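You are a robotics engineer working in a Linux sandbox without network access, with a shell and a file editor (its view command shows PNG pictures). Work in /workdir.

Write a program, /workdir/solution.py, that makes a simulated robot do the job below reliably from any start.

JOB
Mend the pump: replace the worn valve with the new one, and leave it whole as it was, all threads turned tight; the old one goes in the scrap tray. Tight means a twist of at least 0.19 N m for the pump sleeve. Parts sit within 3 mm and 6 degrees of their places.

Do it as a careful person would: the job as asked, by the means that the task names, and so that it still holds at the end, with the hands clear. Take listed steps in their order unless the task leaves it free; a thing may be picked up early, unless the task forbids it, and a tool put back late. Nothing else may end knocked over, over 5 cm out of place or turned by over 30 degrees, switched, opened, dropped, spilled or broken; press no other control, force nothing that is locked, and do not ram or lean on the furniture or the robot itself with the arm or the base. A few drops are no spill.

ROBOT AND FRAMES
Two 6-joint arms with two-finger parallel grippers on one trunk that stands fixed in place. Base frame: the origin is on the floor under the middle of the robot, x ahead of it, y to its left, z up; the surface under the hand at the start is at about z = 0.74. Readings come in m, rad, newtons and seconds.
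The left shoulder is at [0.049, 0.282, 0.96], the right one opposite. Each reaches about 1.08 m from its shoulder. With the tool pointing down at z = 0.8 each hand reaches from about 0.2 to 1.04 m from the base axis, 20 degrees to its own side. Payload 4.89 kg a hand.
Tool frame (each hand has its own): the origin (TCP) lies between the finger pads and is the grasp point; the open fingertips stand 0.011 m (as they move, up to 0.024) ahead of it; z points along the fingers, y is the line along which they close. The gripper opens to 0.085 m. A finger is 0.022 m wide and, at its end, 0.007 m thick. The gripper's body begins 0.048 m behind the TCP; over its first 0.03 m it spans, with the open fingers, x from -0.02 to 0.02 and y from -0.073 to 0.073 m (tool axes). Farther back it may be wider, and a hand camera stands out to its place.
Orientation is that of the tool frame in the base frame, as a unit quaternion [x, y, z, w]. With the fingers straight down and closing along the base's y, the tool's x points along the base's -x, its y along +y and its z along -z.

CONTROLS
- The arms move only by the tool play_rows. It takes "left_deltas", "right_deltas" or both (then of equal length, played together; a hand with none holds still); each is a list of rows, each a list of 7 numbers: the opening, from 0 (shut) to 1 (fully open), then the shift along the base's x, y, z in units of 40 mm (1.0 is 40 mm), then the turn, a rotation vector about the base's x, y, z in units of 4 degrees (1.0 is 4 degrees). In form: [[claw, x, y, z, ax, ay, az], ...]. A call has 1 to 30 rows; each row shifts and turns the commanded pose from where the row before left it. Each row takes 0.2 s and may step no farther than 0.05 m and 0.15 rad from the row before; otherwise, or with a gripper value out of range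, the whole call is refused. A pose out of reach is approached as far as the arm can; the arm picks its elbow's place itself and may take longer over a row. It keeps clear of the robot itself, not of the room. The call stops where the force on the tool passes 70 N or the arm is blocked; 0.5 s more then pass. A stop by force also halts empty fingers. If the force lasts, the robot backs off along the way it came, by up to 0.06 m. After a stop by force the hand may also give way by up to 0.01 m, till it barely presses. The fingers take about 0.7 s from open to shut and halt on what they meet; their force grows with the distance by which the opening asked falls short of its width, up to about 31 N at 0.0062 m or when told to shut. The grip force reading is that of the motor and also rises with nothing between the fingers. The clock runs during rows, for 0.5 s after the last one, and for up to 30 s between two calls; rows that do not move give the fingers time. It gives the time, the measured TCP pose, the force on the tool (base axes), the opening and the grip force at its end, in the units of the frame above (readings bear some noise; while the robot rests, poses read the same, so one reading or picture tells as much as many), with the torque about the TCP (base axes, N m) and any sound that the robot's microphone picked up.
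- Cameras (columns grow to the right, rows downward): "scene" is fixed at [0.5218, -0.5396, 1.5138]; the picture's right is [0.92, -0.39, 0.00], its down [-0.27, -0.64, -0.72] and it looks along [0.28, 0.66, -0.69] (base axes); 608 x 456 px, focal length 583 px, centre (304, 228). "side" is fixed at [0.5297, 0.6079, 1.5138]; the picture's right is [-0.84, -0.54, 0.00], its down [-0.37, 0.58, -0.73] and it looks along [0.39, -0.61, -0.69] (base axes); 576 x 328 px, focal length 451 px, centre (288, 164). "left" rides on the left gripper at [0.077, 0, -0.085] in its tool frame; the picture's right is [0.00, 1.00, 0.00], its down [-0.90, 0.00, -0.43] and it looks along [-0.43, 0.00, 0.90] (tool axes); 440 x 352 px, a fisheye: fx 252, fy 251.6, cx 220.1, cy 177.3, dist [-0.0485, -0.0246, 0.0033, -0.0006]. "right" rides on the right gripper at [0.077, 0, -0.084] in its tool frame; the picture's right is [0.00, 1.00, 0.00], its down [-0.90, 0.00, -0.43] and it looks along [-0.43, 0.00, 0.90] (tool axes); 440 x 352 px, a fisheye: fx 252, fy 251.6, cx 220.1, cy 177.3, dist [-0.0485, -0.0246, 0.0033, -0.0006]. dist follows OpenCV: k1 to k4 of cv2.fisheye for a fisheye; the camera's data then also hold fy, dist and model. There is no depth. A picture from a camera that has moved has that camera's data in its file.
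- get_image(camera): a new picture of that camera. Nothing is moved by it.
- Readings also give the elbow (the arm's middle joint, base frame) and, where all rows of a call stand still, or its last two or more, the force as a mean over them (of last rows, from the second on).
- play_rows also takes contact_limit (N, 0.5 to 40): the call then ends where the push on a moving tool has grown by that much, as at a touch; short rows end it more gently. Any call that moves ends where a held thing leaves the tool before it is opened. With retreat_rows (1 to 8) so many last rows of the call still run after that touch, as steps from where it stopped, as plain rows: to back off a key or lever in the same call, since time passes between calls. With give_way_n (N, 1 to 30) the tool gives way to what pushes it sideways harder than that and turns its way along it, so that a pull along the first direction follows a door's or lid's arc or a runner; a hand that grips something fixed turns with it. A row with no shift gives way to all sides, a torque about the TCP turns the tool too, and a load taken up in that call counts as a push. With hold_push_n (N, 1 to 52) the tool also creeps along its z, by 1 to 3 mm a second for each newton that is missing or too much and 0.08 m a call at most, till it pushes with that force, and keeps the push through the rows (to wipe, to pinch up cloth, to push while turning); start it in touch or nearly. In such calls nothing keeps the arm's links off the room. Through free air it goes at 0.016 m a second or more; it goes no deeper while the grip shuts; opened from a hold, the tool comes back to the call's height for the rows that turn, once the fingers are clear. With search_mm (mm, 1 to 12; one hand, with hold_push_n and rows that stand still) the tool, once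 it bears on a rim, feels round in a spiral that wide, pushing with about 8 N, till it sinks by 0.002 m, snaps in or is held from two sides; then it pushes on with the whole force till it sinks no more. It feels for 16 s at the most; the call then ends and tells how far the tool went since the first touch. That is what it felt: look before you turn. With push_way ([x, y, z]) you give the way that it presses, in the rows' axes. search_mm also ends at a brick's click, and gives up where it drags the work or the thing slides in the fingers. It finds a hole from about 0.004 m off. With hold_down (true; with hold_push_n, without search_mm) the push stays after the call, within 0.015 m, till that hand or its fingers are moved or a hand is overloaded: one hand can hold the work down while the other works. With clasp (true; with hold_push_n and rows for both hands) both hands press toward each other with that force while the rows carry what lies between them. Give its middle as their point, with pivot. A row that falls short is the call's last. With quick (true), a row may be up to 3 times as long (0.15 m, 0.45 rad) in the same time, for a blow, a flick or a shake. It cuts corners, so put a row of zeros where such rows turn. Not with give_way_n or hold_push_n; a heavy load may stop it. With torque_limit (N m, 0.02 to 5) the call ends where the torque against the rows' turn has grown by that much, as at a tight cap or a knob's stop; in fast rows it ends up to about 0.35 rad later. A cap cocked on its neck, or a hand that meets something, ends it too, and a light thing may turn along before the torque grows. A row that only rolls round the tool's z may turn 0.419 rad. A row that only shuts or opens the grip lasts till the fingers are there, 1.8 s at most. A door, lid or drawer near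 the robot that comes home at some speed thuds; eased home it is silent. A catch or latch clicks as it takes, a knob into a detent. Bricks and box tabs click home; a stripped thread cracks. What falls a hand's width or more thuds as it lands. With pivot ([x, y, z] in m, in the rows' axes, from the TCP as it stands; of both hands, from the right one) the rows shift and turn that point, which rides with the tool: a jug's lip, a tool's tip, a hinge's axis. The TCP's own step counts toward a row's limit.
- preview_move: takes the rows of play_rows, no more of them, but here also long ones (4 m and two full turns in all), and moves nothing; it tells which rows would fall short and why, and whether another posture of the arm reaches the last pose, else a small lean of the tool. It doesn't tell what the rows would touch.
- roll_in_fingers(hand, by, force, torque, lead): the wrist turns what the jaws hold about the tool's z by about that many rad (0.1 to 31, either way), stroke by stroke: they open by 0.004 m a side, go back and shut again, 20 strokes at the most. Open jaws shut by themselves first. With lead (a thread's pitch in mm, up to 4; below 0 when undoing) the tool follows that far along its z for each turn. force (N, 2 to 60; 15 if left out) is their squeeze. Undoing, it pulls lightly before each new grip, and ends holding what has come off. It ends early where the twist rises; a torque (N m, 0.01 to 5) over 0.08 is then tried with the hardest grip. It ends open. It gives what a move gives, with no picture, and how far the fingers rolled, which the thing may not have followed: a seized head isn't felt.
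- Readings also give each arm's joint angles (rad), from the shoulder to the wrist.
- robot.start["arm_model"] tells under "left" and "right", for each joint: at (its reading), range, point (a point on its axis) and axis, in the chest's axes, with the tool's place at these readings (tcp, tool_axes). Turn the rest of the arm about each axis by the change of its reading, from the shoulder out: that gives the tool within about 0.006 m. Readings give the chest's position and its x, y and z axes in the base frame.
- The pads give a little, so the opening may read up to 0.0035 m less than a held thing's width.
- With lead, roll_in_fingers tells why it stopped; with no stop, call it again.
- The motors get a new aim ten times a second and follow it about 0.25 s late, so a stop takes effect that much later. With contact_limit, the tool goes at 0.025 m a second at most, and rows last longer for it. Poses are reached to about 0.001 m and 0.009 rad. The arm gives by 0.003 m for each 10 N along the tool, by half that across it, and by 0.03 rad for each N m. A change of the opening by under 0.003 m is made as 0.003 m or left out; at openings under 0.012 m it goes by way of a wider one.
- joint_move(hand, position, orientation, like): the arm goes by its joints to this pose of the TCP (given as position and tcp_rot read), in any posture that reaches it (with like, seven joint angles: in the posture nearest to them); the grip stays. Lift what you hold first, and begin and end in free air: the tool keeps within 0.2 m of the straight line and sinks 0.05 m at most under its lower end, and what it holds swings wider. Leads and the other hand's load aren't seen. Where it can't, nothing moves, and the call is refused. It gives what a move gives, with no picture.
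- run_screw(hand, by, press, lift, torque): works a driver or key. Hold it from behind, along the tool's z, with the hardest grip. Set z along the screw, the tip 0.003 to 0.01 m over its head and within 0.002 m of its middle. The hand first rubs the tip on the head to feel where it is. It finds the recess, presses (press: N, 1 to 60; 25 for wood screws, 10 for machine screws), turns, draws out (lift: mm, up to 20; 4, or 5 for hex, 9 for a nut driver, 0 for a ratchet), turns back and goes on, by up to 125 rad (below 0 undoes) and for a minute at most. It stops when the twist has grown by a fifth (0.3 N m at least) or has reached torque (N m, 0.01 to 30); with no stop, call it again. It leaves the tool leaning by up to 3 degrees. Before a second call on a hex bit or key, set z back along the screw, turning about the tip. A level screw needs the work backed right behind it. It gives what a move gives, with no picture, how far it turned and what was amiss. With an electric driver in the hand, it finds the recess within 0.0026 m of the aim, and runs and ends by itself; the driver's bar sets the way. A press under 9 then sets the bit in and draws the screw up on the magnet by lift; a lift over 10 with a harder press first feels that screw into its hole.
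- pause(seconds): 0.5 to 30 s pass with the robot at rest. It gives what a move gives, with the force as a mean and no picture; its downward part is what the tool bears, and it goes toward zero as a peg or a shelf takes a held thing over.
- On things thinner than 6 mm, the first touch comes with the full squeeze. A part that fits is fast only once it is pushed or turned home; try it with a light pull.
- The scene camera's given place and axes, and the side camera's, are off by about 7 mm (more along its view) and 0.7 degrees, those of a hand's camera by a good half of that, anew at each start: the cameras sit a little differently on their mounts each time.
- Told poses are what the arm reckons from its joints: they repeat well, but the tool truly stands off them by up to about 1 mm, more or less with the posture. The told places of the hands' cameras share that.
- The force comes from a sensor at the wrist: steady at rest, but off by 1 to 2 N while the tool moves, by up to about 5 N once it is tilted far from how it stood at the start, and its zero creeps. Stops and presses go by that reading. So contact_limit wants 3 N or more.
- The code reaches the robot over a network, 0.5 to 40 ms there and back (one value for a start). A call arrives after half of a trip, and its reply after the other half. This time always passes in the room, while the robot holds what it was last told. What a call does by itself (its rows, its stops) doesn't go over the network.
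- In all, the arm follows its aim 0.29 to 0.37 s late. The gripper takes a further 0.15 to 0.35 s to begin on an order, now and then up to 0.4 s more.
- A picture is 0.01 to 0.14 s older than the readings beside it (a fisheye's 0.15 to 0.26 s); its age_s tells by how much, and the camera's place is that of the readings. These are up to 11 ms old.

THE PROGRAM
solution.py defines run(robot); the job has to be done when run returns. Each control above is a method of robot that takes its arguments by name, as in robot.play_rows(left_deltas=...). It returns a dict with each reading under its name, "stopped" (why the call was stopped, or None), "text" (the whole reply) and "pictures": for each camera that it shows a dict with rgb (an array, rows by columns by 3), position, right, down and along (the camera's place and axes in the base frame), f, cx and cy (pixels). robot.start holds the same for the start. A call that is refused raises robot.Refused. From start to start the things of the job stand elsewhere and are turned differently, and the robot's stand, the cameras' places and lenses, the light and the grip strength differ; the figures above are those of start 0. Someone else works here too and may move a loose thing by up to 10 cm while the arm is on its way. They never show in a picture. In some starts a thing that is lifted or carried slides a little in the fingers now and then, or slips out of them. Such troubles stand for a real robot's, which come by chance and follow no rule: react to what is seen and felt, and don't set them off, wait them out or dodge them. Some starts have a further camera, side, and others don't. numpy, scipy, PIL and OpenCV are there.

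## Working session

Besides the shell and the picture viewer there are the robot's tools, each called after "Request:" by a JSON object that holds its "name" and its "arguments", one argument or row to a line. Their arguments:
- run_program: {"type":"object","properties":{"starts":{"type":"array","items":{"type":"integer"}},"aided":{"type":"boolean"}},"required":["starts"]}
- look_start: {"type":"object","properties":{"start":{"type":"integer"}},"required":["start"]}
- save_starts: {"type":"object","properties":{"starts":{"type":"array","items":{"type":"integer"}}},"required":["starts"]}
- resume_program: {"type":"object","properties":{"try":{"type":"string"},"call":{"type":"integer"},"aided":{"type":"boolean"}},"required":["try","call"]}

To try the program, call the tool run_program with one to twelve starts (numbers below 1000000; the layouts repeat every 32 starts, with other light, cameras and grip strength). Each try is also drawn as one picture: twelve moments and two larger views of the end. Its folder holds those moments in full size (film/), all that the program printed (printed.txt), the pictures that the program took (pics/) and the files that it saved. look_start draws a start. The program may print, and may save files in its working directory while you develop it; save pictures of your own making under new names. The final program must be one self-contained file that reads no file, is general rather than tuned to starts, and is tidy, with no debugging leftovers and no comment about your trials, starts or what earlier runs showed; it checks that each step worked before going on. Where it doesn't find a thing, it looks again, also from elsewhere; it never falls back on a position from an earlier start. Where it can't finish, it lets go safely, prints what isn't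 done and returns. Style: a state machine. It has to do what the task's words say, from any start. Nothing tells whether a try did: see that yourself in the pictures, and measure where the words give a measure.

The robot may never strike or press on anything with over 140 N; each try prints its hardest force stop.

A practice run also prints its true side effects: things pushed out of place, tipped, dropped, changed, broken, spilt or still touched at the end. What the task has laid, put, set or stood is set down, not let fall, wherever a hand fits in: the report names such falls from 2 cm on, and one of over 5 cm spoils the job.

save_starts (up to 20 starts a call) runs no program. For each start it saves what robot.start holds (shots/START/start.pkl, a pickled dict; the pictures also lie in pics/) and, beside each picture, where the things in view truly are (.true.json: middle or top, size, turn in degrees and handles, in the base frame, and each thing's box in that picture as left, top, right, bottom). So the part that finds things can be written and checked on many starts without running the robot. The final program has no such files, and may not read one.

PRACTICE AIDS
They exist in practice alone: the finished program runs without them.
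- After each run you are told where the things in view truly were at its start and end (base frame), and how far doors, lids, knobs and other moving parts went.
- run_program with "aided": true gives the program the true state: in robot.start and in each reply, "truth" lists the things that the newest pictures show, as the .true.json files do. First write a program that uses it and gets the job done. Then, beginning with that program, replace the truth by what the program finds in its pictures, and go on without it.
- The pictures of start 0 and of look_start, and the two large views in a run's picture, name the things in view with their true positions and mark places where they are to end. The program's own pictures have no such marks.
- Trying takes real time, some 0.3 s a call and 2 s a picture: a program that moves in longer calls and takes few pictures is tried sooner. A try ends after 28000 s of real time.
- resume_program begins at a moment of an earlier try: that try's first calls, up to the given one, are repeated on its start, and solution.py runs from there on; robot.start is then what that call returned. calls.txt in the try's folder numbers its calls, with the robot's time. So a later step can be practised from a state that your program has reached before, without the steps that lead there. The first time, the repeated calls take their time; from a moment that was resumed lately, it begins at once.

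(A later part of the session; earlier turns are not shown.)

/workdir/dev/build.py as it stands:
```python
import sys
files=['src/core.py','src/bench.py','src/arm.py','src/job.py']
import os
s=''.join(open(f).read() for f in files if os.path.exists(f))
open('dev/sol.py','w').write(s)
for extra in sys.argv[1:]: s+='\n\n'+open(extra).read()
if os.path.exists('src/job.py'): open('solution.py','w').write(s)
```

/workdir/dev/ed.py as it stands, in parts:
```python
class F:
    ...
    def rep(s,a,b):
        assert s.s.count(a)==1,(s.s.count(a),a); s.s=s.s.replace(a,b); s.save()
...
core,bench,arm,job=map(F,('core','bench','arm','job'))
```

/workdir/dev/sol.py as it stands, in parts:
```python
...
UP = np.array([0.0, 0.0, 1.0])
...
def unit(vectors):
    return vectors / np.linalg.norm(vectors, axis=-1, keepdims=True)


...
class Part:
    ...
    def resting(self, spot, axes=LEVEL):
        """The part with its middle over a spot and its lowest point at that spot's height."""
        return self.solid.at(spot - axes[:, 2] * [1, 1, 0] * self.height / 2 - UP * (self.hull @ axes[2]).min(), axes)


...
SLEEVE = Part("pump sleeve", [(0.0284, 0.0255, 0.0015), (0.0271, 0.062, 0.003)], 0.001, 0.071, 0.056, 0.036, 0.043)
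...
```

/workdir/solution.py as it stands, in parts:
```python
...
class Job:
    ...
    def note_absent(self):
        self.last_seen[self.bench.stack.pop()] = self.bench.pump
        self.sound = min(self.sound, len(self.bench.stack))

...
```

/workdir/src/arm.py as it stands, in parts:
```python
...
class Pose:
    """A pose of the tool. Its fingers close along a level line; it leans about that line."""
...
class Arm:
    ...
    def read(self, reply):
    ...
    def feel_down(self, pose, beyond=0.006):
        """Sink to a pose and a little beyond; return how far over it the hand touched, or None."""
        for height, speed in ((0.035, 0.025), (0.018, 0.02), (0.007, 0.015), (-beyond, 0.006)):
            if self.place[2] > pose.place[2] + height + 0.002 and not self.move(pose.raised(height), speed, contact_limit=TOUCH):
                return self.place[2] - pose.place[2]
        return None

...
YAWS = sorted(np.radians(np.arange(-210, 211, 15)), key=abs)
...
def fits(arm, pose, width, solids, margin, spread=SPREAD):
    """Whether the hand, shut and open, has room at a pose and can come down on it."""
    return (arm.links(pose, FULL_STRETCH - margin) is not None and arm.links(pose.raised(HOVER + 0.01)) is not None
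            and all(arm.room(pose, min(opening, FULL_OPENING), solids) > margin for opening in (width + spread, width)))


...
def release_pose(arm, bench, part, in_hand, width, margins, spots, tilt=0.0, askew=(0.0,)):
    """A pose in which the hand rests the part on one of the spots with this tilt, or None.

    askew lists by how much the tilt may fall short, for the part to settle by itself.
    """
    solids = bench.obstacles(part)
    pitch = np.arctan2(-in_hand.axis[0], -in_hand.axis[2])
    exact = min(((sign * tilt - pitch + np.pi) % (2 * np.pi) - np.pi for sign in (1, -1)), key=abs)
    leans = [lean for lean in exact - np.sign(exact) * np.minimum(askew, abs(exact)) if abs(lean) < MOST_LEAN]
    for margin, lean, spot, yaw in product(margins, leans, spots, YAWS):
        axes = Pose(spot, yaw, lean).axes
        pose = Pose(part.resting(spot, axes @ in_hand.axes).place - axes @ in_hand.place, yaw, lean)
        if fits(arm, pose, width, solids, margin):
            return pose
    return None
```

```bash
cd /workdir; sed -n 1,330p src/job.py
```

```text
# ------------------------------------------------------------------ the job

ASSEMBLY = [NEW, GUIDE, BELLOWS, PLUNGER, SLEEVE]
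THREAD_LENGTH = 0.006
TIGHTENING_TWIST, PROOF_TWIST = 0.5, 0.3
MOST_TRIES = 10


def rank(part):
    """How many parts go into the pump before this one."""
    return 0 if part is WORN else ASSEMBLY.index(part)


class Job:
    """The state machine. Each state is a method that returns the next one."""

    def __init__(self, robot):
        self.robot, self.bench = robot, Bench()
        self.arms = [Arm(robot, side) for side in ("left", "right")]
        self.arm = self.main_arm = None
        self.part = self.goal = self.next_stop = None
        self.views, self.last_seen, self.parked_yaw = [], {}, {}
        self.tries, self.attempt = Counter(), 0
        self.sound = 0          # how many of the parts in the pump, from the lowest up, are right and felt to be seated
        self.proud = 0.0        # how far the topmost one stands over its seat
        self.misses, self.misfits, self.tight = Counter(), Counter(), False
        self.trouble = None

    def run(self):
        state = self.survey
        while state:
            key = state.__name__, self.part, self.goal
            self.tries[key] += 1
            self.attempt = self.tries[key] - 1
            if self.attempt >= MOST_TRIES and state != self.choose:
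                self.trouble = self.trouble or f"the step '{state.__name__}' kept failing"
                state = self.give_up
            try:
                state = state()
            except (Setback, self.robot.Refused) as trouble:
                self.trouble, state = str(trouble), self.recover

    @property
    def variation(self):
        """A turn of the hand that is new at each try of a step, to either side in turn."""
        return 0.6 * ((self.attempt + 1) // 2) * (-1) ** self.attempt

    # ---- looking

    def survey(self):
        """Find the pump, the tray and the leaflet, from new places at each try."""
        lookouts = [(0, 0, 0), (0.2, -0.12, 0), (0.15, 0, 0.7), (0.2, -0.1, -0.7)]
        ahead, aside, yaw = lookouts[self.attempt % len(lookouts)]
        for arm in self.arms:
            lookout = Pose(arm.rest.place + [ahead, aside * arm.sign, 0], yaw * arm.sign, arm.rest.lean)
            if self.bench.pump is None:
                arm.go(arm.pose.raised(lookout.place[2] - arm.place[2]))
                arm.go(lookout)
            else:
                arm.travel(lookout, self.bench)
        views = [arm.look() for arm in self.arms] + [View(self.robot.get_image(camera="scene")["pictures"]["scene"])]
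        for view in views:
            self.bench.note_bare(view)
        self.views += views
        self.bench.find_furniture(self.views)
        if self.bench.pump is None or not self.bench.tray or (not self.bench.leaflet and self.attempt < 2):
            return self.survey
        self.arms.sort(key=lambda arm: apart(arm.base, self.bench.pump))
        self.main_arm = self.arms[0]
        return self.measure

    def measure(self):
        """Look at the pump from several sides, for its axis and for the camera's own error."""
        bench = self.bench
        self.use(self.main_arm)
        knob = UP * (KNOB_FOOT + KNOB.height)
        views = [self.look_at(bench.pump + knob, 0.25, self.variation)]
        poses = bench.pump * [1, 1, 0] + grid(*[np.arange(-0.06, 0.061, 0.006)] * 2, [0])
        body = best_pose(views, BODY, PUMP_LOOKS, poses, 0.006, 0, 2.8)
        if not body:
            return self.survey
        bench.pump = body.place
        views += [self.look_at(bench.pump + knob, 0.15, yaw + self.variation, lean)
                  for yaw, lean in ((1.6, 0), (0, -0.3), (-1.6, 0), (0, 0))]
        if not bench.measure_pump(views, self.arm):
            return self.measure
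        bench.find_furniture(self.views + views, keep_pump=True)
        self.last_seen[NEW] = bench.pump
        return self.choose

    def use(self, arm):
        """Work with this arm, the other one out of the way."""
        for other in self.arms:
            if other is not arm and apart(other.place, other.rest.place) > 0.03:
                other.travel(other.rest, self.bench)
        self.arm = arm

    def viewpoint(self, arm, point, distance, yaw, lean):
        """The clear pose, nearest to this yaw and lean, that has a point in the middle of the hand's picture."""
        choices = sorted(((y, l) for y in YAWS for l in LEANS), key=lambda c: abs(c[0] - yaw) + 2 * abs(c[1] - lean))
        solids = self.bench.obstacles()
        for choice in choices:
            pose = Pose(point, *choice)
            pose = pose.shifted(-pose.axes @ (CAMERA_PLACE + distance * CAMERA_WAY))
            if pose.place[2] > TABLE_Z + 0.1 and arm.room(pose, FULL_OPENING, solids) > 0.02:
                return pose
        return None

    def look_at(self, point, distance, yaw=0.0, lean=0.0):
        for arm in [self.arm] if self.arm.held else self.arms:
            for farther in (0, 0.06, 0.15):
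                pose = self.viewpoint(arm, point, distance + farther, yaw, lean)
                if pose:
                    with suppress(OutOfReach):
                        self.use(arm)
                        arm.travel(pose, self.bench, None if arm.held else FULL_OPENING)
                        return self.look()
        raise OutOfReach("no hand can look at that place")

    def look(self):
        """A picture from the working hand; other parts that it shows to have gone are forgotten."""
        view = self.arm.look()
        self.bench.note_bare(view)
        for part in self.bench.gone(view):
            if part is not self.part:
                self.forget(part)
        return view

    def forget(self, part):
        self.last_seen[part] = self.bench.loose.pop(part).middle

    def search(self):
        """Find a part that isn't where it should be: near there, then in the pump's mouth, then all over the table."""
        part, bench = self.part, self.bench
        centre = np.array([*self.last_seen[part][:2], TABLE_Z])
        places = [(centre, 0.0), (centre, 1.6), (centre, -1.6)]
        if self.misses[part]:
            places = [(point, 0.0) for radius in (0.25, 0.5) for point in centre + ring(radius, 0, 6) if bench.on_table(point)] + places
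        for point, yaw in places:
            with suppress(OutOfReach):
                if any(self.examine(middle) for middle in bench.strays(self.look_at(point, 0.34, yaw + self.variation), part)[:2]):
                    self.misses[part] = 0
                    return self.choose
        self.misses[part] += 1
        if self.misses[part] > 2:
            self.trouble = f"the {part.name} wasn't found"
            return self.give_up
        return self.grope if rank(part) == len(bench.stack) else self.search

    def examine(self, middle):
        """Look closely at a patch from up to three sides; tell whether it is the part."""
        bench, views = self.bench, []
        for yaw in (1.3, 0.0, -1.3):
            with suppress(OutOfReach):
                views.append(self.look_at(middle, 0.19, yaw + self.variation))
                middle = next((patch for patch in bench.strays(views[-1], self.part) if apart(patch, middle) < 0.05), middle)
                if any(bench.identify([view, views[-1]], self.part, middle) for view in views[:-1]):
                    return True
        return False

    def grope(self):
        """Shut the fingers over the pump's mouth from several sides, which rights a part that leans in it."""
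        bench, part = self.bench, self.part
        self.use(self.main_arm)
        arm, place = self.arm, bench.seated(part).place + UP * (part.grip + fingertip(part.width) - BITE)
        for pose in (Pose(place, yaw) for yaw in (1.2, 0.4, -0.4, -1.2)):
            if fits(arm, pose, part.width, bench.obstacles(), 0, FULL_OPENING):
                arm.travel(pose.raised(HOVER), bench, FULL_OPENING)
                if arm.move(pose, 0.025, contact_limit=TOUCH):
                    arm.set_opening(0)
                    arm.set_opening(FULL_OPENING)
                arm.go(pose.raised(HOVER))
        bench.stack.append(part)
        return self.check_seat

    # ---- deciding

    def choose(self):
        """Work out from the bench's model what comes next."""
        bench = self.bench
        self.trouble = None
        for part in [WORN] + ASSEMBLY:
            if part not in bench.stack and part not in bench.loose:
                self.part, self.goal = part, None
                return self.search
        for part, solid in bench.loose.items():
            if not (bench.scrapped() if part is WORN else solid.standing):
                self.part, self.goal = part, "tray" if part is WORN else "aside"
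                return self.pick_up
        if len(bench.stack) > self.sound:
            self.part = bench.stack[-1]
            self.goal = "tray" if self.part is WORN else "aside"
            return self.take_off
        if len(bench.stack) < len(ASSEMBLY):
            self.part, self.goal = ASSEMBLY[len(bench.stack)], "pump"
            return self.pick_up
        self.part, self.goal = SLEEVE, None
        return self.inspect if self.tight else self.tighten

    def destination(self, arm, in_hand, width, goal):
        """The hand's pose for leaving the part at a goal, or None if this hold doesn't allow it.

        Once the part is in the hand, less room will do than was asked for in planning.
        """
        bench, part = self.bench, self.part
        release = partial(release_pose, arm, bench, part, in_hand, width, MARGINS + (0.0,) * bool(arm.held))
        if goal == "pump":
            return release([bench.seated(part).place]) if arm is self.main_arm else None
        if goal == "tray":
            inward = unit((arm.base - bench.tray.place) * [1, 1, 0])
            spots = [bench.tray.place + UP * TRAY_FLOOR + near * inward for near in ((0, 0.01, 0.02) if arm.held else (0,))]
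        else:
            spots = bench.free_spots(self.main_arm, part)
        return release(spots, part.lying_tilt, (0.0, 0.25)) if goal == "on its side" else release(spots, 0.0, (0.0, 0.17, 0.33))

    def plan(self, solid, leans=LEANS, yaw=0.0):
        """Choose an arm and a grip that bring the part to its goal or, failing that, nearer to it; None if there is none."""
        part = self.part
        goals = [self.goal] + ["aside"] * (self.goal != "aside") + ["on its side"] * (not solid.standing)
        for arm, goal in product(self.arms, goals):
            tried = set()
            for grip in grips(arm, self.bench, part, solid, leans, yaw):
                in_hand = solid.at((solid.place - grip.place) @ grip.axes, grip.axes.T @ solid.axes)
                pitch = round(np.arctan2(in_hand.axis[0], in_hand.axis[2]), 2)
                if pitch not in tried and self.destination(arm, in_hand, part.hold(solid)[1], goal):
                    self.use(arm)
                    self.next_stop = goal
                    return grip
                tried.add(pitch)
        return None

    # ---- taking

    def take_off(self):
        """Lift the topmost part out of the pump, unscrewing it first if it is the sleeve on its thread."""
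        bench, part = self.bench, self.part
        solid = part.solid.at(bench.seated(part).place + UP * self.proud)
        grip = self.plan(solid, [0.0] if part is SLEEVE else LEANS, self.variation)
        if not grip:
            raise OutOfReach(f"no grip on the {part.name} is in reach")
        arm = self.arm
        arm.travel(grip.raised(HOVER), bench, part.width + SPREAD)
        self.look()
        if not arm.move(grip, 0.025, contact_limit=2 * TOUCH) or not arm.take(part, solid):
            arm.withdraw()
            return self.check_seat
        if part is SLEEVE and not (self.proud and arm.move(arm.pose.raised(THREAD_LENGTH), 0.01, contact_limit=2 * TOUCH)):
            self.unscrew(grip, solid)
        self.proud = 0.0
        bench.stack.pop()
        self.last_seen[part] = bench.pump
        foot = (arm.place + arm.axes @ arm.in_hand.place)[2]
        lifted = Pose(np.array([*grip.place[:2], arm.place[2] + bench.stack_top() + 0.018 - foot]), arm.pose.yaw, grip.lean)
        arm.go(lifted, 0.05)
        return self.set_down

    def unscrew(self, grip, solid):
        arm = self.arm
        self.tight = False
        if not any("come off" in arm.roll(-20, 1.0) for _ in range(2)) or abs(arm.width - SLEEVE.width) > 0.003:
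            raise Setback("the sleeve didn't come off its thread")
        arm.opening = 0.0
        arm.note_hold(SLEEVE, solid.at(arm.place + UP * (solid.place - grip.place)))

    def pick_up(self):
        """Take a loose part, looking on the way down and before the grip, since it may get moved.

        Where a search has just found it unmoved, a poor view from the grip doesn't stop the hand again.
        """
        bench, part = self.bench, self.part
        solid = bench.loose[part]
        unmoved = apart(solid.middle, self.last_seen[part]) < 0.006
        grip = self.plan(solid, LEANS, self.parked_yaw.get(part, 0.0) + self.variation)
        if not grip:
            return self.nudge
        arm = self.arm
        arm.travel(grip.raised(HOVER), bench, part.hold(solid)[1] + SPREAD)
        for height, slack in ((HOVER, 0.006), (0, 0.003)):
            if not height and not arm.move(grip, 0.025, contact_limit=2 * TOUCH):
                self.forget(part)
                raise Setback(f"the hand met something on its way to the {part.name}")
            view = self.look()
            if not bench.track(view, part, slack) and (not unmoved or part in bench.gone(view)):
                self.forget(part)
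                raise Setback(f"the {part.name} isn't where it was")
            grip, solid = grip.shifted((bench.loose[part].middle - solid.middle) * [1, 1, 0]), bench.loose[part]
        self.forget(part)
        if not arm.take(part, solid):
            raise Setback(f"the fingers missed the {part.name}")
        arm.go(arm.pose.raised(0.03), 0.05)
        return self.put_in if self.next_stop == "pump" else self.set_down

    def nudge(self):
        """Push a part that can't be gripped where it is toward free room."""
        bench, part = self.bench, self.part
        choices = list(islice(((arm, *stroke) for arm in self.arms for stroke in strokes(arm, bench, part)), 3))
        if not choices:
            self.forget(part)
            raise OutOfReach(f"the {part.name} is out of reach")
        unmoved = apart(bench.loose[part].middle, self.last_seen[part]) < 0.01
        arm, first, last = choices[self.attempt % len(choices) if unmoved else 0]
        self.use(arm)
        arm.travel(first.raised(HOVER), bench, 0.0)
        arm.set_opening(0)
        self.forget(part)
        if arm.move(first, 0.025, contact_limit=TOUCH):
            arm.move(last, 0.02, contact_limit=2 * TOUCH)
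        arm.go(arm.pose.raised(HOVER), 0.05)
        return self.choose

    # ---- leaving

    def set_down(self):
        """Set the held part on the table or in the tray, by feel, and see that it stays there."""
        bench, part, arm = self.bench, self.part, self.arm
        for self.next_stop in (self.next_stop, "aside", "on its side"):
            if pose := self.destination(arm, arm.in_hand, arm.held_width, self.next_stop):
                break
        else:
            raise Setback(f"there is no place for the {part.name}")
        spot = pose.place + pose.axes @ arm.in_hand.middle
        bench.avoid.append(spot)        # unless the part does come to rest there
        arm.travel(pose.raised(HOVER), bench)
        if self.next_stop == "tray" and not self.tray_waits(pose):
            return self.set_down
        arm.go(pose.raised(0.025))
        touch = arm.feel_down(pose, 0.01)
        if touch is None or touch > 0.012 + 0.004 * self.attempt:
```

```bash
cd /workdir; sed -n 331,800p src/job.py
```

```text
            raise Setback(f"the {part.name} didn't meet the ground where it should")
        bench.avoid.pop()
        bench.loose[part] = part.resting(np.array([*spot[:2], bench.ground_height(spot)]))
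        self.parked_yaw[part] = pose.yaw
        arm.withdraw()
        if self.next_stop == "on its side" or not bench.track(self.look(), part):
            self.forget(part)
        return self.choose

    def tray_waits(self, pose):
        """Look for the tray from over it; tell whether the held part would still land well inside."""
        bench, arm = self.bench, self.arm
        if not bench.find_tray(self.look()):
            if not bench.find_tray(self.look_at(bench.tray.place, 0.3)):
                raise Setback("the tray isn't to be seen")
            arm.travel(pose.raised(HOVER), bench)
        return bench.in_tray(pose.place + pose.axes @ arm.in_hand.middle, 0.02)

    def put_in(self):
        """Lower the held part into the pump until it bears on its seat."""
        bench, part, arm = self.bench, self.part, self.arm
        pose = self.destination(arm, arm.in_hand, arm.held_width, "pump")
        if not pose:
            raise Setback(f"the {part.name} can't be brought into the pump as it is held")
        entry = bench.stack_top() - bench.seated(part).place[2]
        if part is SLEEVE:
            pose, entry = pose.raised(THREAD_LENGTH), entry - THREAD_LENGTH
        arm.travel(pose.raised(entry + 0.02), bench)
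        arm.go(pose.raised(entry + 0.006), 0.03)
        touch = arm.feel_down(pose)
        for _ in range(3):
            if touch is None or touch < 0.0015 or not arm.feel_round():
                break
            pose = pose.shifted((arm.place - pose.place) * [1, 1, 0])
            touch = arm.feel_down(pose)
        if touch is None or touch > 0.005:
            self.note_misfit()
            arm.go(pose.raised(entry + 0.02), 0.03)
            raise Setback(f"the {part.name} doesn't go into the pump")
        bench.stack.append(part)
        if part is SLEEVE:
            return self.screw_on
        arm.withdraw()
        return self.check_seat

    def screw_on(self):
        """Turn the sleeve down its thread, then prove with the wrist's sensor that it is tight."""
        arm = self.arm
        if any("twist" in arm.roll(20, TIGHTENING_TWIST) for _ in range(2)):
            self.tight = arm.wring(TIGHTENING_TWIST) > PROOF_TWIST
        arm.withdraw()
        return self.check_seat

    # ---- checking

    def check_seat(self):
        """Feel for the top of the part that should be topmost in the pump."""
        bench, part = self.bench, self.part
        self.use(self.main_arm)
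        arm, top = self.arm, bench.seated(part).place + UP * (part.height + fingertip(part.rim))
        yaw = next((yaw for yaw in YAWS if arm.room(Pose(top + UP * 0.03, yaw), part.rim, bench.obstacles()) > 0.005), 0.0)
        pose = Pose(top, yaw)
        arm.travel(pose.raised(np.clip(arm.place[2] - top[2], 0.035, 0.09)), bench, part.rim)
        arm.set_opening(part.rim)
        touch = arm.feel_down(pose, 0.008)
        arm.go(pose.raised(HOVER + (touch or 0)))
        self.proud = touch if touch and touch > 0.002 else 0.0
        if touch is None:
            self.note_absent()
        elif self.proud:
            self.note_misfit()
        elif bench.stack == ASSEMBLY[:self.sound + 1]:
            self.sound += 1
        return self.choose

    def note_absent(self):
        self.last_seen[self.bench.stack.pop()] = self.bench.pump
        self.sound = min(self.sound, len(self.bench.stack))

    def note_misfit(self):
        """The part doesn't seat. Every second time, the one below it is doubted too."""
        self.misfits[self.part] += 1
        self.sound = np.clip(rank(self.part) - (self.misfits[self.part] % 2 == 0), 0, self.sound)

    def tighten(self):
        """Bring the hand round the sleeve again, which sits in its place but isn't proven tight."""
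        bench = self.bench
        self.use(self.main_arm)
        grip = next(grips(self.arm, bench, SLEEVE, bench.seated(SLEEVE), [0.0]), None)
        if not grip:
            raise Setback("the sleeve is out of reach")
        self.arm.travel(grip.raised(HOVER), bench, FULL_OPENING)
        if not self.arm.move(grip, 0.025, contact_limit=2 * TOUCH):
            raise Setback("the hand met something on its way to the sleeve")
        if not self.arm.take(SLEEVE, bench.seated(SLEEVE)):
            self.note_absent()
            self.arm.withdraw()
            return self.choose
        return self.screw_on

    def inspect(self):
        """See that the worn valve still lies in the tray, then take the hands away."""
        bench = self.bench
        self.part = WORN
        view = self.look_at(bench.tray.place, 0.22)
        bench.find_tray(view)
        if not bench.track(view, WORN) or not bench.scrapped():
            self.forget(WORN)
            return self.choose
        self.use(None)
        print("The pump is mended: the new valve is in, the sleeve is tight and the worn valve lies in the tray.")
        return None

    # ---- setbacks

    def recover(self):
        """Get the hand clear, with what it may still hold set aside, and think again."""
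        bench, part, arm = self.bench, self.part, self.arm
        if bench.spout is None:
            return self.survey
        arm.wait()
        if arm.held:
            arm.go(arm.pose.raised(0.03), 0.05)
            self.next_stop = "aside"
            return self.set_down
        dropped = arm.opening == 0 and part not in bench.stack and part not in bench.loose
        arm.withdraw()
        if dropped:
            self.last_seen[part] = arm.place
            if apart(arm.place, bench.pump) < 0.07 and rank(part) == len(bench.stack):
                bench.stack.append(part)
                return self.check_seat
        return self.choose

    def give_up(self):
        """Let go safely, take the hands away and tell what is left undone."""
        try:
            if self.arm and self.arm.held:
                self.arm.move(self.arm.pose.raised(TABLE_Z - self.arm.place[2]), 0.02, contact_limit=TOUCH)
                self.arm.withdraw()
            self.use(None)
        except (Setback, self.robot.Refused):
            pass
        missing = [part.name for part in ASSEMBLY if part not in self.bench.stack]
        undone = ["the worn valve isn't in the tray"] * (not self.bench.scrapped()) + [f"the {name} isn't in the pump" for name in missing]
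        undone += ["the sleeve isn't proven tight"] * (not self.tight)
        print(f"Stopped, because {self.trouble}. Not done: {'; '.join(undone) or 'the last look'}.")
        return None


def run(robot):
    Job(robot).run()
```

```bash
cd /workdir; ls runs 2>/dev/null | tail -3; ls; cat dev/ds.sh dev/last.sh dev/sum.sh; cat dev/trace.py dev/drop.py; dev/ds.sh 036
```

```text
036_start198
036_start199
036_start200
dev
pics
runs
shots
solution.py
src
start0
view
#!/bin/bash
# drop statistics of a batch
cd /workdir
for d in runs/$1_*; do echo "$(basename $d) drops $(grep -c DROP $d/log.txt) held $(grep -c STILL $d/log.txt) nudges $(grep -c '== nudge' $d/log.txt) idF $(grep -c 'identify False' $d/log.txt) $(grep END $d/log.txt) | $(tail -1 $d/printed.txt | cut -c1-70)"; done
#!/bin/bash
# the lines after the last deliberate drop
f=/workdir/runs/$1/log.txt; n=$(grep -n DROP $f | tail -${3:-1} | head -1 | cut -d: -f1); echo "--- $1"; tail -n +$n $f | grep -v "slipped\|== recover" | cut -c1-150 | sed 's/Setback//; s/ t=[0-9]* call / #/' | uniq | head -${2:-16}
#!/bin/bash
# usage: sum.sh NNN [pattern]
for d in /workdir/runs/$1_*; do echo "--- $(basename $d)"; grep -E "${2:-SCENARIO|DROP|!!|False|round|wring|sound|END|identify|RECOVERED|Traceback|give_up}" $d/log.txt | cut -c1-${3:-150} | uniq -c | sed 's/^ *1 //' | head -${4:-30}; done
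# ---- development tracing (not part of the final program)
import pickle, time, traceback
_log = open('log.txt', 'w'); _LOG = []; _T = {}
def L(*a): _log.write(' '.join(str(x) for x in a) + '\n'); _log.flush()
def mm(v): return np.round(np.asarray(v, float) * 1000, 1).tolist()
def _wrap(cls, name, after):
    f = getattr(cls, name)
    def g(self, *a, **k):
        try: r = f(self, *a, **k)
        except Exception as e:
            L('  !!', name, repr(e)); raise
        after(self, r, *a, **k); return r
    g.__name__ = name; setattr(cls, name, g)
def _state(name):
    f = getattr(Job, name)
    def g(self):
        _T['job'] = self; _T['state'] = name
        if name != 'choose': L('== %s %s %s t=%.0f call %d' % (name, self.part and self.part.name, self.goal, _T.get('t', 0), _T.get('n', 0)))
        try: return f(self)
        except Exception as e:
            L('  !!', repr(e))
            if not isinstance(e, Setback): L(traceback.format_exc())
            raise
    g.__name__ = name; setattr(Job, name, g)
for _n in 'survey measure search choose take_off pick_up set_down put_in screw_on check_seat tighten inspect recover give_up nudge grope'.split():
    if hasattr(Job, _n): _state(_n)
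def _truth(name):
    t = _T.get(name); return t and t['centre']
class _Robot:
    def __init__(s, r): s._r = r; s.start = r.start; s.Refused = r.Refused
    def __getattr__(s, n):
        def call(**k):
            _T['n'] = _T.get('n', 0) + 1
            r = getattr(s._r, n)(**k)
            _T['t'] = r.get('time_s', _T.get('t', 0)); _T['reply'] = r
            for t in r.get('truth', []):
                if 'centre' in t: _T[t['name']] = t
            if r.get('stopped') and 'as much as was asked' not in r['stopped']: L('   stop:', n, r['stopped'][:150])
            snd = [x for x in ('thud', 'click', 'crack') if x in r.get('text', '')]
            if snd: L('   sound', snd)
            if n == 'get_image':
                j = _T.get('job'); a = j and next((a for a in j.arms if a.side == k['camera']), None)
                _LOG.append(dict(state=_T.get('state'), part=j and j.part and j.part.name, cam=r['pictures'][k['camera']], truth=r.get('truth'), n=_T['n'],
                                 arm=a and dict(place=a.place, axes=a.axes, width=a.width, mount=a.mount), snap=j and j.bench.pump is not None and _snap(j)))
            return r
        return call
def _cmp(s, name):
    t = _truth(name)
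    return 'at %s tilt %.0f az %.0f' % (np.round(s.middle, 4).tolist(), np.degrees(s.tilt), np.degrees(s.azimuth)) + (' err %s truetilt %s' % (mm(s.middle - t), _T[name]['tilt']) if t else '')
_wrap(Bench, 'measure_pump', lambda b, r, v, a: L('   pump', r, np.round(b.pump, 4), 'mount', mm(a.mount), 'err', _truth('pump sleeve') and mm(b.pump - _truth('pump sleeve'))[:2]))
_wrap(Bench, 'track', lambda b, r, v, p, *a: L('   track', r, _cmp(b.loose[p], p.name)))
_wrap(Bench, 'identify', lambda b, r, v, p, m: (_LOG[-1].setdefault('ident', []).append((v[0].idx, m, r)), L('   identify', r, len(_LOG) - 1, np.round(m, 3), _cmp(b.loose[p], p.name) if r else (_truth(p.name), _T.get(p.name, {}).get('tilt')))))
_wrap(Arm, 'look', lambda a, r: setattr(r, 'idx', len(_LOG) - 1))
_wrap(Bench, 'find_tray', lambda b, r, v: L('   tray', r, np.round(b.tray.place, 3), _truth('scrap tray')))
_wrap(Bench, 'find_furniture', lambda b, r, *a, **k: L('   furniture', b.pump, b.tray and np.round(b.tray.place, 3), b.leaflet and (np.round(b.leaflet.place, 3), round(np.degrees(np.arctan2(b.leaflet.axes[1, 0], b.leaflet.axes[0, 0])))), _truth('pump leaflet')))
_wrap(Job, 'plan', lambda j, r, *a: (L('   !! no grip'), _dump(j)) if not r else L('   plan', j.arm.side, j.next_stop, np.round(r.place, 3), 'yaw %.0f lean %.0f' % (np.degrees(r.yaw), np.degrees(r.lean))))
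_wrap(Arm, 'take', lambda a, r, p, s: L('   take', r, a.width, r and mm(a.in_hand.place), 'y', mm((s.place - a.place) @ a.axes)[1]))
_wrap(Arm, 'feel_down', lambda a, r, p, *x: L('   feel', r if r is None else mm(r), 'off', mm(a.place - p.place)[:2], 'F', _T['reply'][a.side + '_wrist_force'], 'w', a.width, 'yaw %.0f lean %.0f' % (np.degrees(p.yaw), np.degrees(p.lean)), _truth(_T['job'].part.name)))
_wrap(Arm, 'roll', lambda a, r, *x: L('   roll', np.round(a.place, 4), 'yaw %.0f' % np.degrees(a.pose.yaw), a.width))
_run = run
def run(robot):
    t = time.time()
    try: _run(_Robot(robot))
    finally:
        L('END t=%.0f calls %d real %.0f' % (_T.get('t', 0), _T.get('n', 0), time.time() - t)); pickle.dump(_LOG, open('log.pkl', 'wb'))
_wrap(Arm, 'wring', lambda a, r, *x: L('   wring', round(r, 2), _T.get('pump sleeve', {}).get('yaw')))
_wrap(Arm, 'feel_round', lambda a, r: L('   round', r, np.round(a.place, 4)))
def _dump(j, **k): pickle.dump(_snap(j, **k), open('fail_%d.pkl' % _T['n'], 'wb'))
def _snap(j, **k):
    b = j.bench; S = lambda s: s and (s.place, s.axes)
    d = dict(pump=b.pump, furn={n: S(getattr(b, n)) for n in ('plate', 'spout', 'tray', 'leaflet')}, stack=[p.name for p in b.stack],
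             loose={p.name: S(s) for p, s in b.loose.items()}, bare=b.seen_bare.copy(), part=j.part and j.part.name, goal=j.goal,
             arms=[dict(side=a.side, base=a.base, pose=(a.pose.place, a.pose.yaw, a.pose.lean), held=a.held and a.held.name, in_hand=S(a.in_hand), width=a.width, opening=a.opening, held_width=a.held_width) for a in j.arms], **k)
    return d
_travel = Arm.travel
def _travel2(a, goal, bench, opening=None):
    try: return _travel(a, goal, bench, opening)
    except Setback as e:
        if 'no clear' in str(e): _dump(_T['job'], side=a.side, to=(goal.place, goal.yaw, goal.lean), opening=opening)
        raise
Arm.travel = _travel2
_plan = Job.plan
def _plan2(j, *a):
    try: return _plan(j, *a)
    except Setback as e: _dump(j); raise
Job.plan = _plan2
_take_off = Job.take_off
def take_off(j):
    if not _T.get('dumped'):
        _T['dumped'] = True; _dump(j); import os; os.rename('fail_%d.pkl' % _T['n'], 'bench.pkl')
    return _take_off(j)
Job.take_off = take_off
# dev only: lets parts fall on purpose at random moments, to practise the recovery
import random
_play = Arm.play
_D = {}
_note = Arm.note_hold
def note_hold(a, part, solid):
    _note(a, part, solid)
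    if not _D: _D.update(r=random.Random(int(a.robot.start['pictures']['scene']['rgb'].astype(int).sum()) + SALT), n=Counter(), total=0)
    r, j = _D['r'], _T['job']
    key = part.name, j.goal
    _D['at'] = None
    if _T['state'] != 'tighten' and part in DROP_PARTS and _D['n'][key] < 1 and r.random() < CHANCE:
        _D.update(at=_T['t'] + r.uniform(*TIMES), key=key)
Arm.note_hold = note_hold
def play(a, rows, **o):
    if a.held and _D.get('at') and 'hold_push_n' not in o:
        k = max(0, int((_D['at'] - _T['t']) / 0.2))
        foot = (a.place + a.axes @ a.in_hand.place)[2] + 0.04 * sum(r[2] for r in rows[:k + 2])
        base = TABLE_Z + (a.held.seat if _T['state'] in ('put_in', 'take_off') and apart(a.place, _T['job'].bench.pump) < .01 else 0)
        if k < len(rows) and foot - base < 0.03: _D['at'] = None
        elif k < len(rows):
            _D['at'] = None; _D['n'][_D['key']] += 1; _D['total'] += 1
            rr = [[0.0 if i < k else min(1, a.width / .085 + .15), *map(float, row)] for i, row in enumerate((list(rows) + [np.zeros(6)] * 3)[:k + 3])]
            a.read(a.robot.play_rows(**{a.side + '_deltas': rr[-30:]}, **o))
            a.robot.pause(seconds=1.0)
            L('   DROP', a.held.name, _T['state'], 'at', np.round(a.place, 3), 'off pump %.3f' % apart(a.place, _T['job'].bench.pump), 'call', _T['n'])
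            _play(a, [np.zeros(6)] * 3)
            L('   STILL HELD')
            raise Setback('dev: drop failed')
    return _play(a, rows, **o)
Arm.play = play
036_start189 drops 6 held 0 nudges 0 idF 0 END t=720 calls 447 real 416 | Stopped, because there is no place for the new valve. Not done: the ne
036_start190 drops 7 held 0 nudges 0 idF 0 END t=858 calls 479 real 464 | The pump is mended: the new valve is in, the sleeve is tight and the w
036_start191 drops 1 held 0 nudges 0 idF 0 END t=401 calls 186 real 199 | Stopped, because the step 'take_off' kept failing. Not done: the worn 
036_start192 drops 5 held 0 nudges 0 idF 0 END t=1008 calls 585 real 537 | The pump is mended: the new valve is in, the sleeve is tight and the w
036_start193 drops 5 held 0 nudges 7 idF 8 END t=746 calls 445 real 405 | Stopped, because the step 'search' kept failing. Not done: the valve g
036_start194 drops 1 held 0 nudges 0 idF 0 END t=389 calls 188 real 196 | Stopped, because the step 'take_off' kept failing. Not done: the worn 
036_start195 drops 5 held 1 nudges 0 idF 0 END t=785 calls 455 real 427 | The pump is mended: the new valve is in, the sleeve is tight and the w
036_start196 drops 1 held 0 nudges 0 idF 0 END t=390 calls 184 real 198 | Stopped, because the step 'take_off' kept failing. Not done: the worn 
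036_start197 drops 5 held 0 nudges 0 idF 0 END t=731 calls 391 real 399 | The pump is mended: the new valve is in, the sleeve is tight and the w
036_start198 drops 1 held 0 nudges 0 idF 0 END t=452 calls 218 real 223 | Stopped, because the step 'take_off' kept failing. Not done: the worn 
036_start199 drops 8 held 0 nudges 0 idF 0 END t=802 calls 425 real 436 | The pump is mended: the new valve is in, the sleeve is tight and the w
036_start200 drops 1 held 0 nudges 0 idF 0 END t=436 calls 210 real 226 | Stopped, because the step 'take_off' kept failing. Not done: the worn 
```

```bash
cd /workdir; for s in 191 194 196 198 200; do dev/last.sh 036_start$s 14; done; dev/last.sh 036_start189 40
```

```text
--- 036_start191
   DROP pump sleeve set_down at [0.804 0.1   0.96 ] off pump 0.036 call 48
== check_seat pump sleeve aside #53
   feel -4.0 off [-0.0, 0.6] F [0.5, 0.1, 0.5] w 0.0432 yaw 0 lean 0 [0.586, 0.116, 0.771]
== take_off pump sleeve aside #59
   plan left aside [0.84  0.099 0.861] yaw -30 lean 0
   take False 0.0452 False y -0.8
== check_seat pump sleeve aside #68
   feel -4.0 off [-0.0, 0.3] F [0.4, -0.1, 1.3] w 0.0432 yaw 0 lean 0 [0.586, 0.116, 0.771]
== take_off pump sleeve aside #73
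   plan left aside [0.84  0.099 0.861] yaw 30 lean 0
   take False 0.0452 False y 0.2
== check_seat pump sleeve aside #82
   feel -4.1 off [-0.0, 0.2] F [0.1, 0.4, 0.0] w 0.0432 yaw 0 lean 0 [0.586, 0.116, 0.771]
== take_off pump sleeve aside #87
--- 036_start194
   DROP pump sleeve set_down at [0.76 0.1  0.96] off pump 0.031 call 50
== check_seat pump sleeve aside #55
   feel -4.7 off [0.7, -0.7] F [-0.2, -0.1, 2.9] w 0.0428 yaw 0 lean 0 [0.618, 0.143, 0.771]
== take_off pump sleeve aside #61
   plan left aside [0.791 0.1   0.861] yaw -30 lean 0
   take False 0.0452 False y 0.1
== check_seat pump sleeve aside #70
   feel -4.9 off [0.4, -0.5] F [-1.3, -0.4, 2.4] w 0.0432 yaw 0 lean 0 [0.618, 0.143, 0.771]
== take_off pump sleeve aside #75
   plan left aside [0.791 0.1   0.861] yaw 30 lean 0
   take False 0.0452 False y 0.6
== check_seat pump sleeve aside #84
   feel -4.8 off [-0.5, 0.4] F [0.0, 0.1, 2.3] w 0.0432 yaw 0 lean 0 [0.618, 0.143, 0.771]
== take_off pump sleeve aside #89
--- 036_start196
   DROP pump sleeve set_down at [0.676 0.251 0.96 ] off pump 0.064 call 46
== check_seat pump sleeve aside #51
   feel -4.9 off [0.1, -0.0] F [0.9, 0.1, 1.5] w 0.0432 yaw 0 lean 0 [0.52, 0.254, 0.771]
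== take_off pump sleeve aside #57
   plan left aside [0.74  0.251 0.861] yaw -30 lean 0
   take False 0.0452 False y -0.1
== check_seat pump sleeve aside #66
   feel -4.6 off [0.3, 0.2] F [0.8, -0.4, 1.2] w 0.0432 yaw 0 lean 0 [0.52, 0.254, 0.771]
== take_off pump sleeve aside #71
   plan left aside [0.74  0.251 0.861] yaw 30 lean 0
   take False 0.0452 False y -0.3
== check_seat pump sleeve aside #80
   feel -5.0 off [0.2, 0.1] F [0.3, 0.1, 0.4] w 0.0432 yaw 0 lean 0 [0.52, 0.254, 0.771]
== take_off pump sleeve aside #85
--- 036_start198
   DROP pump sleeve set_down at [0.782 0.25  0.96 ] off pump 0.059 call 46
   sound ['thud']
== check_seat pump sleeve aside #51
   feel -4.5 off [0.2, -0.5] F [-0.7, -0.3, 1.3] w 0.0428 yaw 0 lean 0 [0.306, 0.215, 0.028]
== take_off pump sleeve aside #57
   plan left aside [0.84  0.251 0.861] yaw -30 lean 0
   take False 0.0452 False y 0.6
== check_seat pump sleeve aside #66
   feel None off [0.0, 0.2] F [-0.3, -0.1, 3.3] w 0.0432 yaw 0 lean 0 [0.306, 0.215, 0.028]
== search pump sleeve None #71
== grope pump sleeve None #80
== check_seat pump sleeve None #100
   feel -4.3 off [0.0, -0.2] F [-0.2, 0.4, 0.8] w 0.0432 yaw 0 lean 0 [0.306, 0.215, 0.028]
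== take_off pump sleeve aside #105
--- 036_start200
   DROP pump sleeve set_down at [0.7  0.22 0.96] off pump 0.142 call 44
== search pump sleeve None #49
== grope pump sleeve None #58
== check_seat pump sleeve None #78
   feel -4.5 off [0.3, 0.4] F [0.0, -0.8, 1.6] w 0.0432 yaw 0 lean 0 [0.758, -0.587, 0.028]
== take_off pump sleeve aside #83
   plan left aside [0.841 0.199 0.861] yaw -30 lean 0
   take False 0.0453 False y 0.3
== check_seat pump sleeve aside #92
   feel -4.4 off [-0.7, 0.4] F [0.7, -0.7, 1.0] w 0.0432 yaw 0 lean 0 [0.758, -0.587, 0.028]
== take_off pump sleeve aside #97
   plan left aside [0.841 0.199 0.861] yaw 30 lean 0
   take False 0.0453 False y -0.1
== check_seat pump sleeve aside #106
--- 036_start189
   DROP new valve set_down at [0.751 0.118 0.836] off pump 0.160 call 349
== search new valve None #354
   identify True 68 [0.793 0.105 0.751] at [0.7957, 0.1044, 0.7513] tilt 106 az -25 err [-2.3, -0.6, 2.3] truetilt 104
== pick_up new valve aside #363
   plan left on its side [0.798 0.103 0.767] yaw -25 lean -20
   track True at [0.795, 0.1051, 0.7513] tilt 106 az -24 err [-3.0, 0.1, 2.3] truetilt 104
   track True at [0.7943, 0.1048, 0.7513] tilt 106 az -27 err [-3.7, -0.2, 2.3] truetilt 104
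   take True 0.0099 [22.3, -0.0, 4.2] y -0.6
== set_down new valve aside #372
   feel 1.7 off [-0.4, -0.1] F [0.9, 0.1, 1.9] w 0.0099 yaw 0 lean -7 [0.852, 0.44, 0.752]
== search new valve None #382
   identify True 73 [0.847 0.427 0.751] at [0.8498, 0.4276, 0.7536] tilt 106 az 18 err [-1.2, -2.4, 4.6] truetilt 104
== pick_up new valve aside #391
   plan left on its side [0.864 0.432 0.768] yaw 18 lean 20
   track True at [0.8503, 0.4289, 0.7536] tilt 106 az 17 err [-0.7, -1.1, 4.6] truetilt 104
   track True at [0.8501, 0.4284, 0.7536] tilt 106 az 16 err [-0.9, -1.6, 4.6] truetilt 104
   take True 0.0099 [26.0, 0.0, 20.3] y 0.5
== set_down new valve aside #400
   feel 3.4 off [-0.3, 0.3] F [0.3, -1.2, 1.2] w 0.0099 yaw 0 lean 5 [0.852, 0.441, 0.753]
== search new valve None #408
   identify True 78 [0.854 0.423 0.751] at [0.8551, 0.425, 0.7527] tilt 111 az 16 err [-1.9, -1.0, 3.7] truetilt 104
== pick_up new valve aside #417
   plan left on its side [0.86  0.426 0.767] yaw 16 lean -20
   track True at [0.8539, 0.4237, 0.7527] tilt 111 az 16 err [-3.1, -2.3, 3.7] truetilt 104
   track True at [0.8517, 0.4238, 0.7527] tilt 111 az 24 err [-5.3, -2.2, 3.7] truetilt 104
   take True 0.0099 [23.7, -0.0, 0.3] y -0.8
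== set_down new valve aside #426
  !! ('there is no place for the new valve')
== set_down new valve aside #428
  !! ('there is no place for the new valve')
== set_down new valve aside #430
  !! ('there is no place for the new valve')
== set_down new valve aside #432
  !! ('there is no place for the new valve')
== set_down new valve aside #434
  !! ('there is no place for the new valve')
== set_down new valve aside #436
  !! ('there is no place for the new valve')
== set_down new valve aside #438
  !! ('there is no place for the new valve')
```

```bash
cd /workdir; grep -n "feel_down(pose" /tmp/src_024/job.py; dev/last.sh 036_start193 70 | cut -c1-130
```

```text
274:        touch = arm.feel_down(pose, 0.01)
303:        touch = arm.feel_down(pose)
308:            touch = arm.feel_down(pose)
338:        touch = arm.feel_down(pose, 0.004)
--- 036_start193
   DROP valve guide put_in at [0.775 0.188 0.904] off pump 0.018 call 240
== check_seat valve guide pump #245
   feel None off [0.3, -1.0] F [0.1, -0.5, -0.4] w 0.0148 yaw 0 lean 0 [0.739, 0.163, 0.772]
== search valve guide None #251
   identify False 42 [0.755 0.152 0.749] ([0.739, 0.163, 0.772], 0)
   identify True 43 [0.749 0.159 0.749] at [0.739, 0.1615, 0.772] tilt 0 az 0 err [-0.0, -1.5, -0.0] truetilt 0
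== pick_up valve guide pump #263
   !! no grip
== nudge valve guide pump #263
  !! OutOfReach('the valve guide is out of reach')
== search valve guide None #266
   identify False 46 [0.754 0.155 0.749] ([0.739, 0.163, 0.772], 0)
   identify False 47 [0.725 0.16  0.749] ([0.739, 0.163, 0.772], 0)
   identify True 47 [0.725 0.16  0.749] at [0.7382, 0.1647, 0.772] tilt 180 az 180 err [-0.8, 1.7, -0.0] truetilt 0
== pick_up valve guide aside #278
   !! no grip
== nudge valve guide aside #278
  !! OutOfReach('the valve guide is out of reach')
== search valve guide None #281
   identify True 52 [0.753 0.154 0.749] at [0.743, 0.1554, 0.7654] tilt 111 az 57 err [4.0, -7.6, -6.6] truetilt 0
== pick_up valve guide aside #296
   !! no grip
== nudge valve guide aside #296
  !! OutOfReach('the valve guide is out of reach')
== search valve guide None #299
   identify False 55 [0.749 0.159 0.749] ([0.739, 0.163, 0.772], 0)
   identify False 56 [0.72  0.157 0.749] ([0.739, 0.163, 0.772], 0)
   identify True 56 [0.72  0.157 0.749] at [0.7448, 0.1609, 0.772] tilt 180 az -180 err [5.8, -2.1, -0.0] truetilt 0
== pick_up valve guide aside #311
   !! no grip
== nudge valve guide aside #311
  !! OutOfReach('the valve guide is out of reach')
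== search valve guide None #314
   identify True 59 [0.749 0.161 0.749] at [0.7394, 0.1518, 0.772] tilt 0 az -0 err [0.4, -11.2, -0.0] truetilt 0
== pick_up valve guide pump #324
   plan left pump [0.739 0.149 0.797] yaw 75 lean -10
   track True at [0.7367, 0.1494, 0.772] tilt 0 az -0 err [-2.3, -13.6, -0.0] truetilt 0
   track False at [0.7367, 0.1494, 0.772] tilt 0 az -0 err [-2.3, -13.6, -0.0] truetilt 0
  !! ("the valve guide isn't where it was")
== search valve guide None #334
   identify False 64 [0.672 0.406 0.749] ([0.739, 0.163, 0.772], 0)
   identify False 65 [0.672 0.406 0.749] ([0.739, 0.163, 0.772], 0)
   identify True 67 [0.724 0.16  0.749] at [0.7381, 0.1633, 0.772] tilt 180 az 180 err [-0.9, 0.3, -0.0] truetilt 0
== pick_up valve guide aside #352
   !! no grip
== nudge valve guide aside #352
  !! OutOfReach('the valve guide is out of reach')
== search valve guide None #355
   identify True 70 [0.749 0.161 0.749] at [0.7417, 0.153, 0.772] tilt 0 az -0 err [2.7, -10.0, -0.0] truetilt 0
== pick_up valve guide pump #365
   plan left pump [0.741 0.15  0.797] yaw -105 lean 10
   track False at [0.7417, 0.153, 0.772] tilt 0 az -0 err [2.7, -10.0, -0.0] truetilt 0
  !! ("the valve guide isn't where it was")
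== search valve guide None #373
   identify True 74 [0.721 0.157 0.749] at [0.7431, 0.1623, 0.772] tilt 180 az 180 err [4.1, -0.7, -0.0] truetilt 0
== pick_up valve guide aside #382
   !! no grip
== nudge valve guide aside #382
  !! OutOfReach('the valve guide is out of reach')
== search valve guide None #385
== grope valve guide None #395
== check_seat valve guide None #415
   feel None off [0.3, 0.3] F [1.5, 0.2, -0.1] w 0.0152 yaw 0 lean 0 [0.739, 0.163, 0.772]
== search valve guide None #421
   identify True 83 [0.721 0.159 0.749] at [0.7454, 0.1586, 0.772] tilt 180 az -180 err [6.4, -4.4, -0.0] truetilt 0
== pick_up valve guide aside #441
   !! no grip
== nudge valve guide aside #441
  !! OutOfReach('the valve guide is out of reach')
== give_up valve guide None #444
```

```bash
cd /workdir; cat dev/ed.py; cat > /tmp/e.py <<'EOF'
exec(open('dev/ed.py').read())
job.rep('''        touch = arm.feel_down(pose, 0.008)
''','''        touch = arm.feel_down(pose, 0.002 if part is SLEEVE else 0.008)     # the plunger's flange lies just under the sleeve's top
''')
job.rep('''        return release(spots, part.lying_tilt, (0.0, 0.25)) if goal == "on its side" else release(spots, 0.0, (0.0, 0.17, 0.33))
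''','''        if goal == "on its side":
            return release([spot + UP * 0.003 * bool(arm.held) for spot in spots], part.lying_tilt, (0.0, 0.25))
        return release(spots, 0.0, (0.0, 0.17, 0.33))
''')
arm.rep('''    askew lists by how much the tilt may fall short, for the part to settle by itself.
    """
''','''    askew lists by how much the tilt may fall short, for the part to settle by itself.
    A part is laid with its top toward the arm, which can then stand it up.
    """
''')
arm.rep('''    for margin, lean, spot, yaw in product(margins, leans, spots, YAWS):
        axes = Pose(spot, yaw, lean).axes
        pose = Pose(part.resting(spot, axes @ in_hand.axes).place - axes @ in_hand.place, yaw, lean)
        if fits(arm, pose, width, solids, margin):
            return pose
''','''    for margin, lean, spot in product(margins, leans, spots):
        inward = unit((arm.base - spot) * [1, 1, 0])
        for yaw in sorted(YAWS, key=lambda yaw: abs(yaw) - 3 * tilt * Pose(spot, yaw, lean).axes @ in_hand.axis @ inward):
            axes = Pose(spot, yaw, lean).axes
            pose = Pose(part.resting(spot, axes @ in_hand.axes).place - axes @ in_hand.place, yaw, lean)
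            if fits(arm, pose, width, solids, margin):
                return pose
''')
EOF
python3 /tmp/e.py; git -C /workdir status 2>/dev/null | head -1; grep -n "0.002 if part" src/job.py; cat /tmp/cfg.py
```

```text
class F:
    def __init__(s,n): s.p=f'/workdir/src/{n}.py'; s.s=open(s.p).read()
    def rep(s,a,b):
        assert s.s.count(a)==1,(s.s.count(a),a); s.s=s.s.replace(a,b); s.save()
    def between(s,a,b,new):
        i=s.s.index(a); j=s.s.index(b,i); s.s=s.s[:i]+new+s.s[j:]; s.save()
    def save(s): open(s.p,'w').write(s.s)
core,bench,arm,job=map(F,('core','bench','arm','job'))
397:        touch = arm.feel_down(pose, 0.002 if part is SLEEVE else 0.008)     # the plunger's flange lies just under the sleeve's top
SALT, CHANCE, TIMES = 3, 0.7, (1.8, 9.0)
DROP_PARTS = [WORN] + ASSEMBLY
```

```bash
cd /workdir; cat > /tmp/e.py <<'EOF'
exec(open('dev/ed.py').read())
job.rep('''        touch = arm.feel_down(pose, 0.002 if part is SLEEVE else 0.008)     # the plunger's flange lies just under the sleeve's top
''','''        touch = arm.feel_down(pose, 0.008)
''')
job.rep('''        if touch is None:
            self.note_absent()
''','''        if touch is None or (part is SLEEVE and touch < -0.002):    # the plunger's flange lies just under the sleeve's top
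            self.note_absent()
''')
EOF
python3 /tmp/e.py; echo 'SALT, CHANCE, TIMES = 4, 0.6, (1.8, 9.0)
DROP_PARTS = [WORN] + ASSEMBLY' > /tmp/cfg.py; python3 dev/build.py dev/trace.py /tmp/cfg.py dev/drop.py; python3 -c "import ast;ast.parse(open('solution.py').read())"
```

```text
(no output)
```

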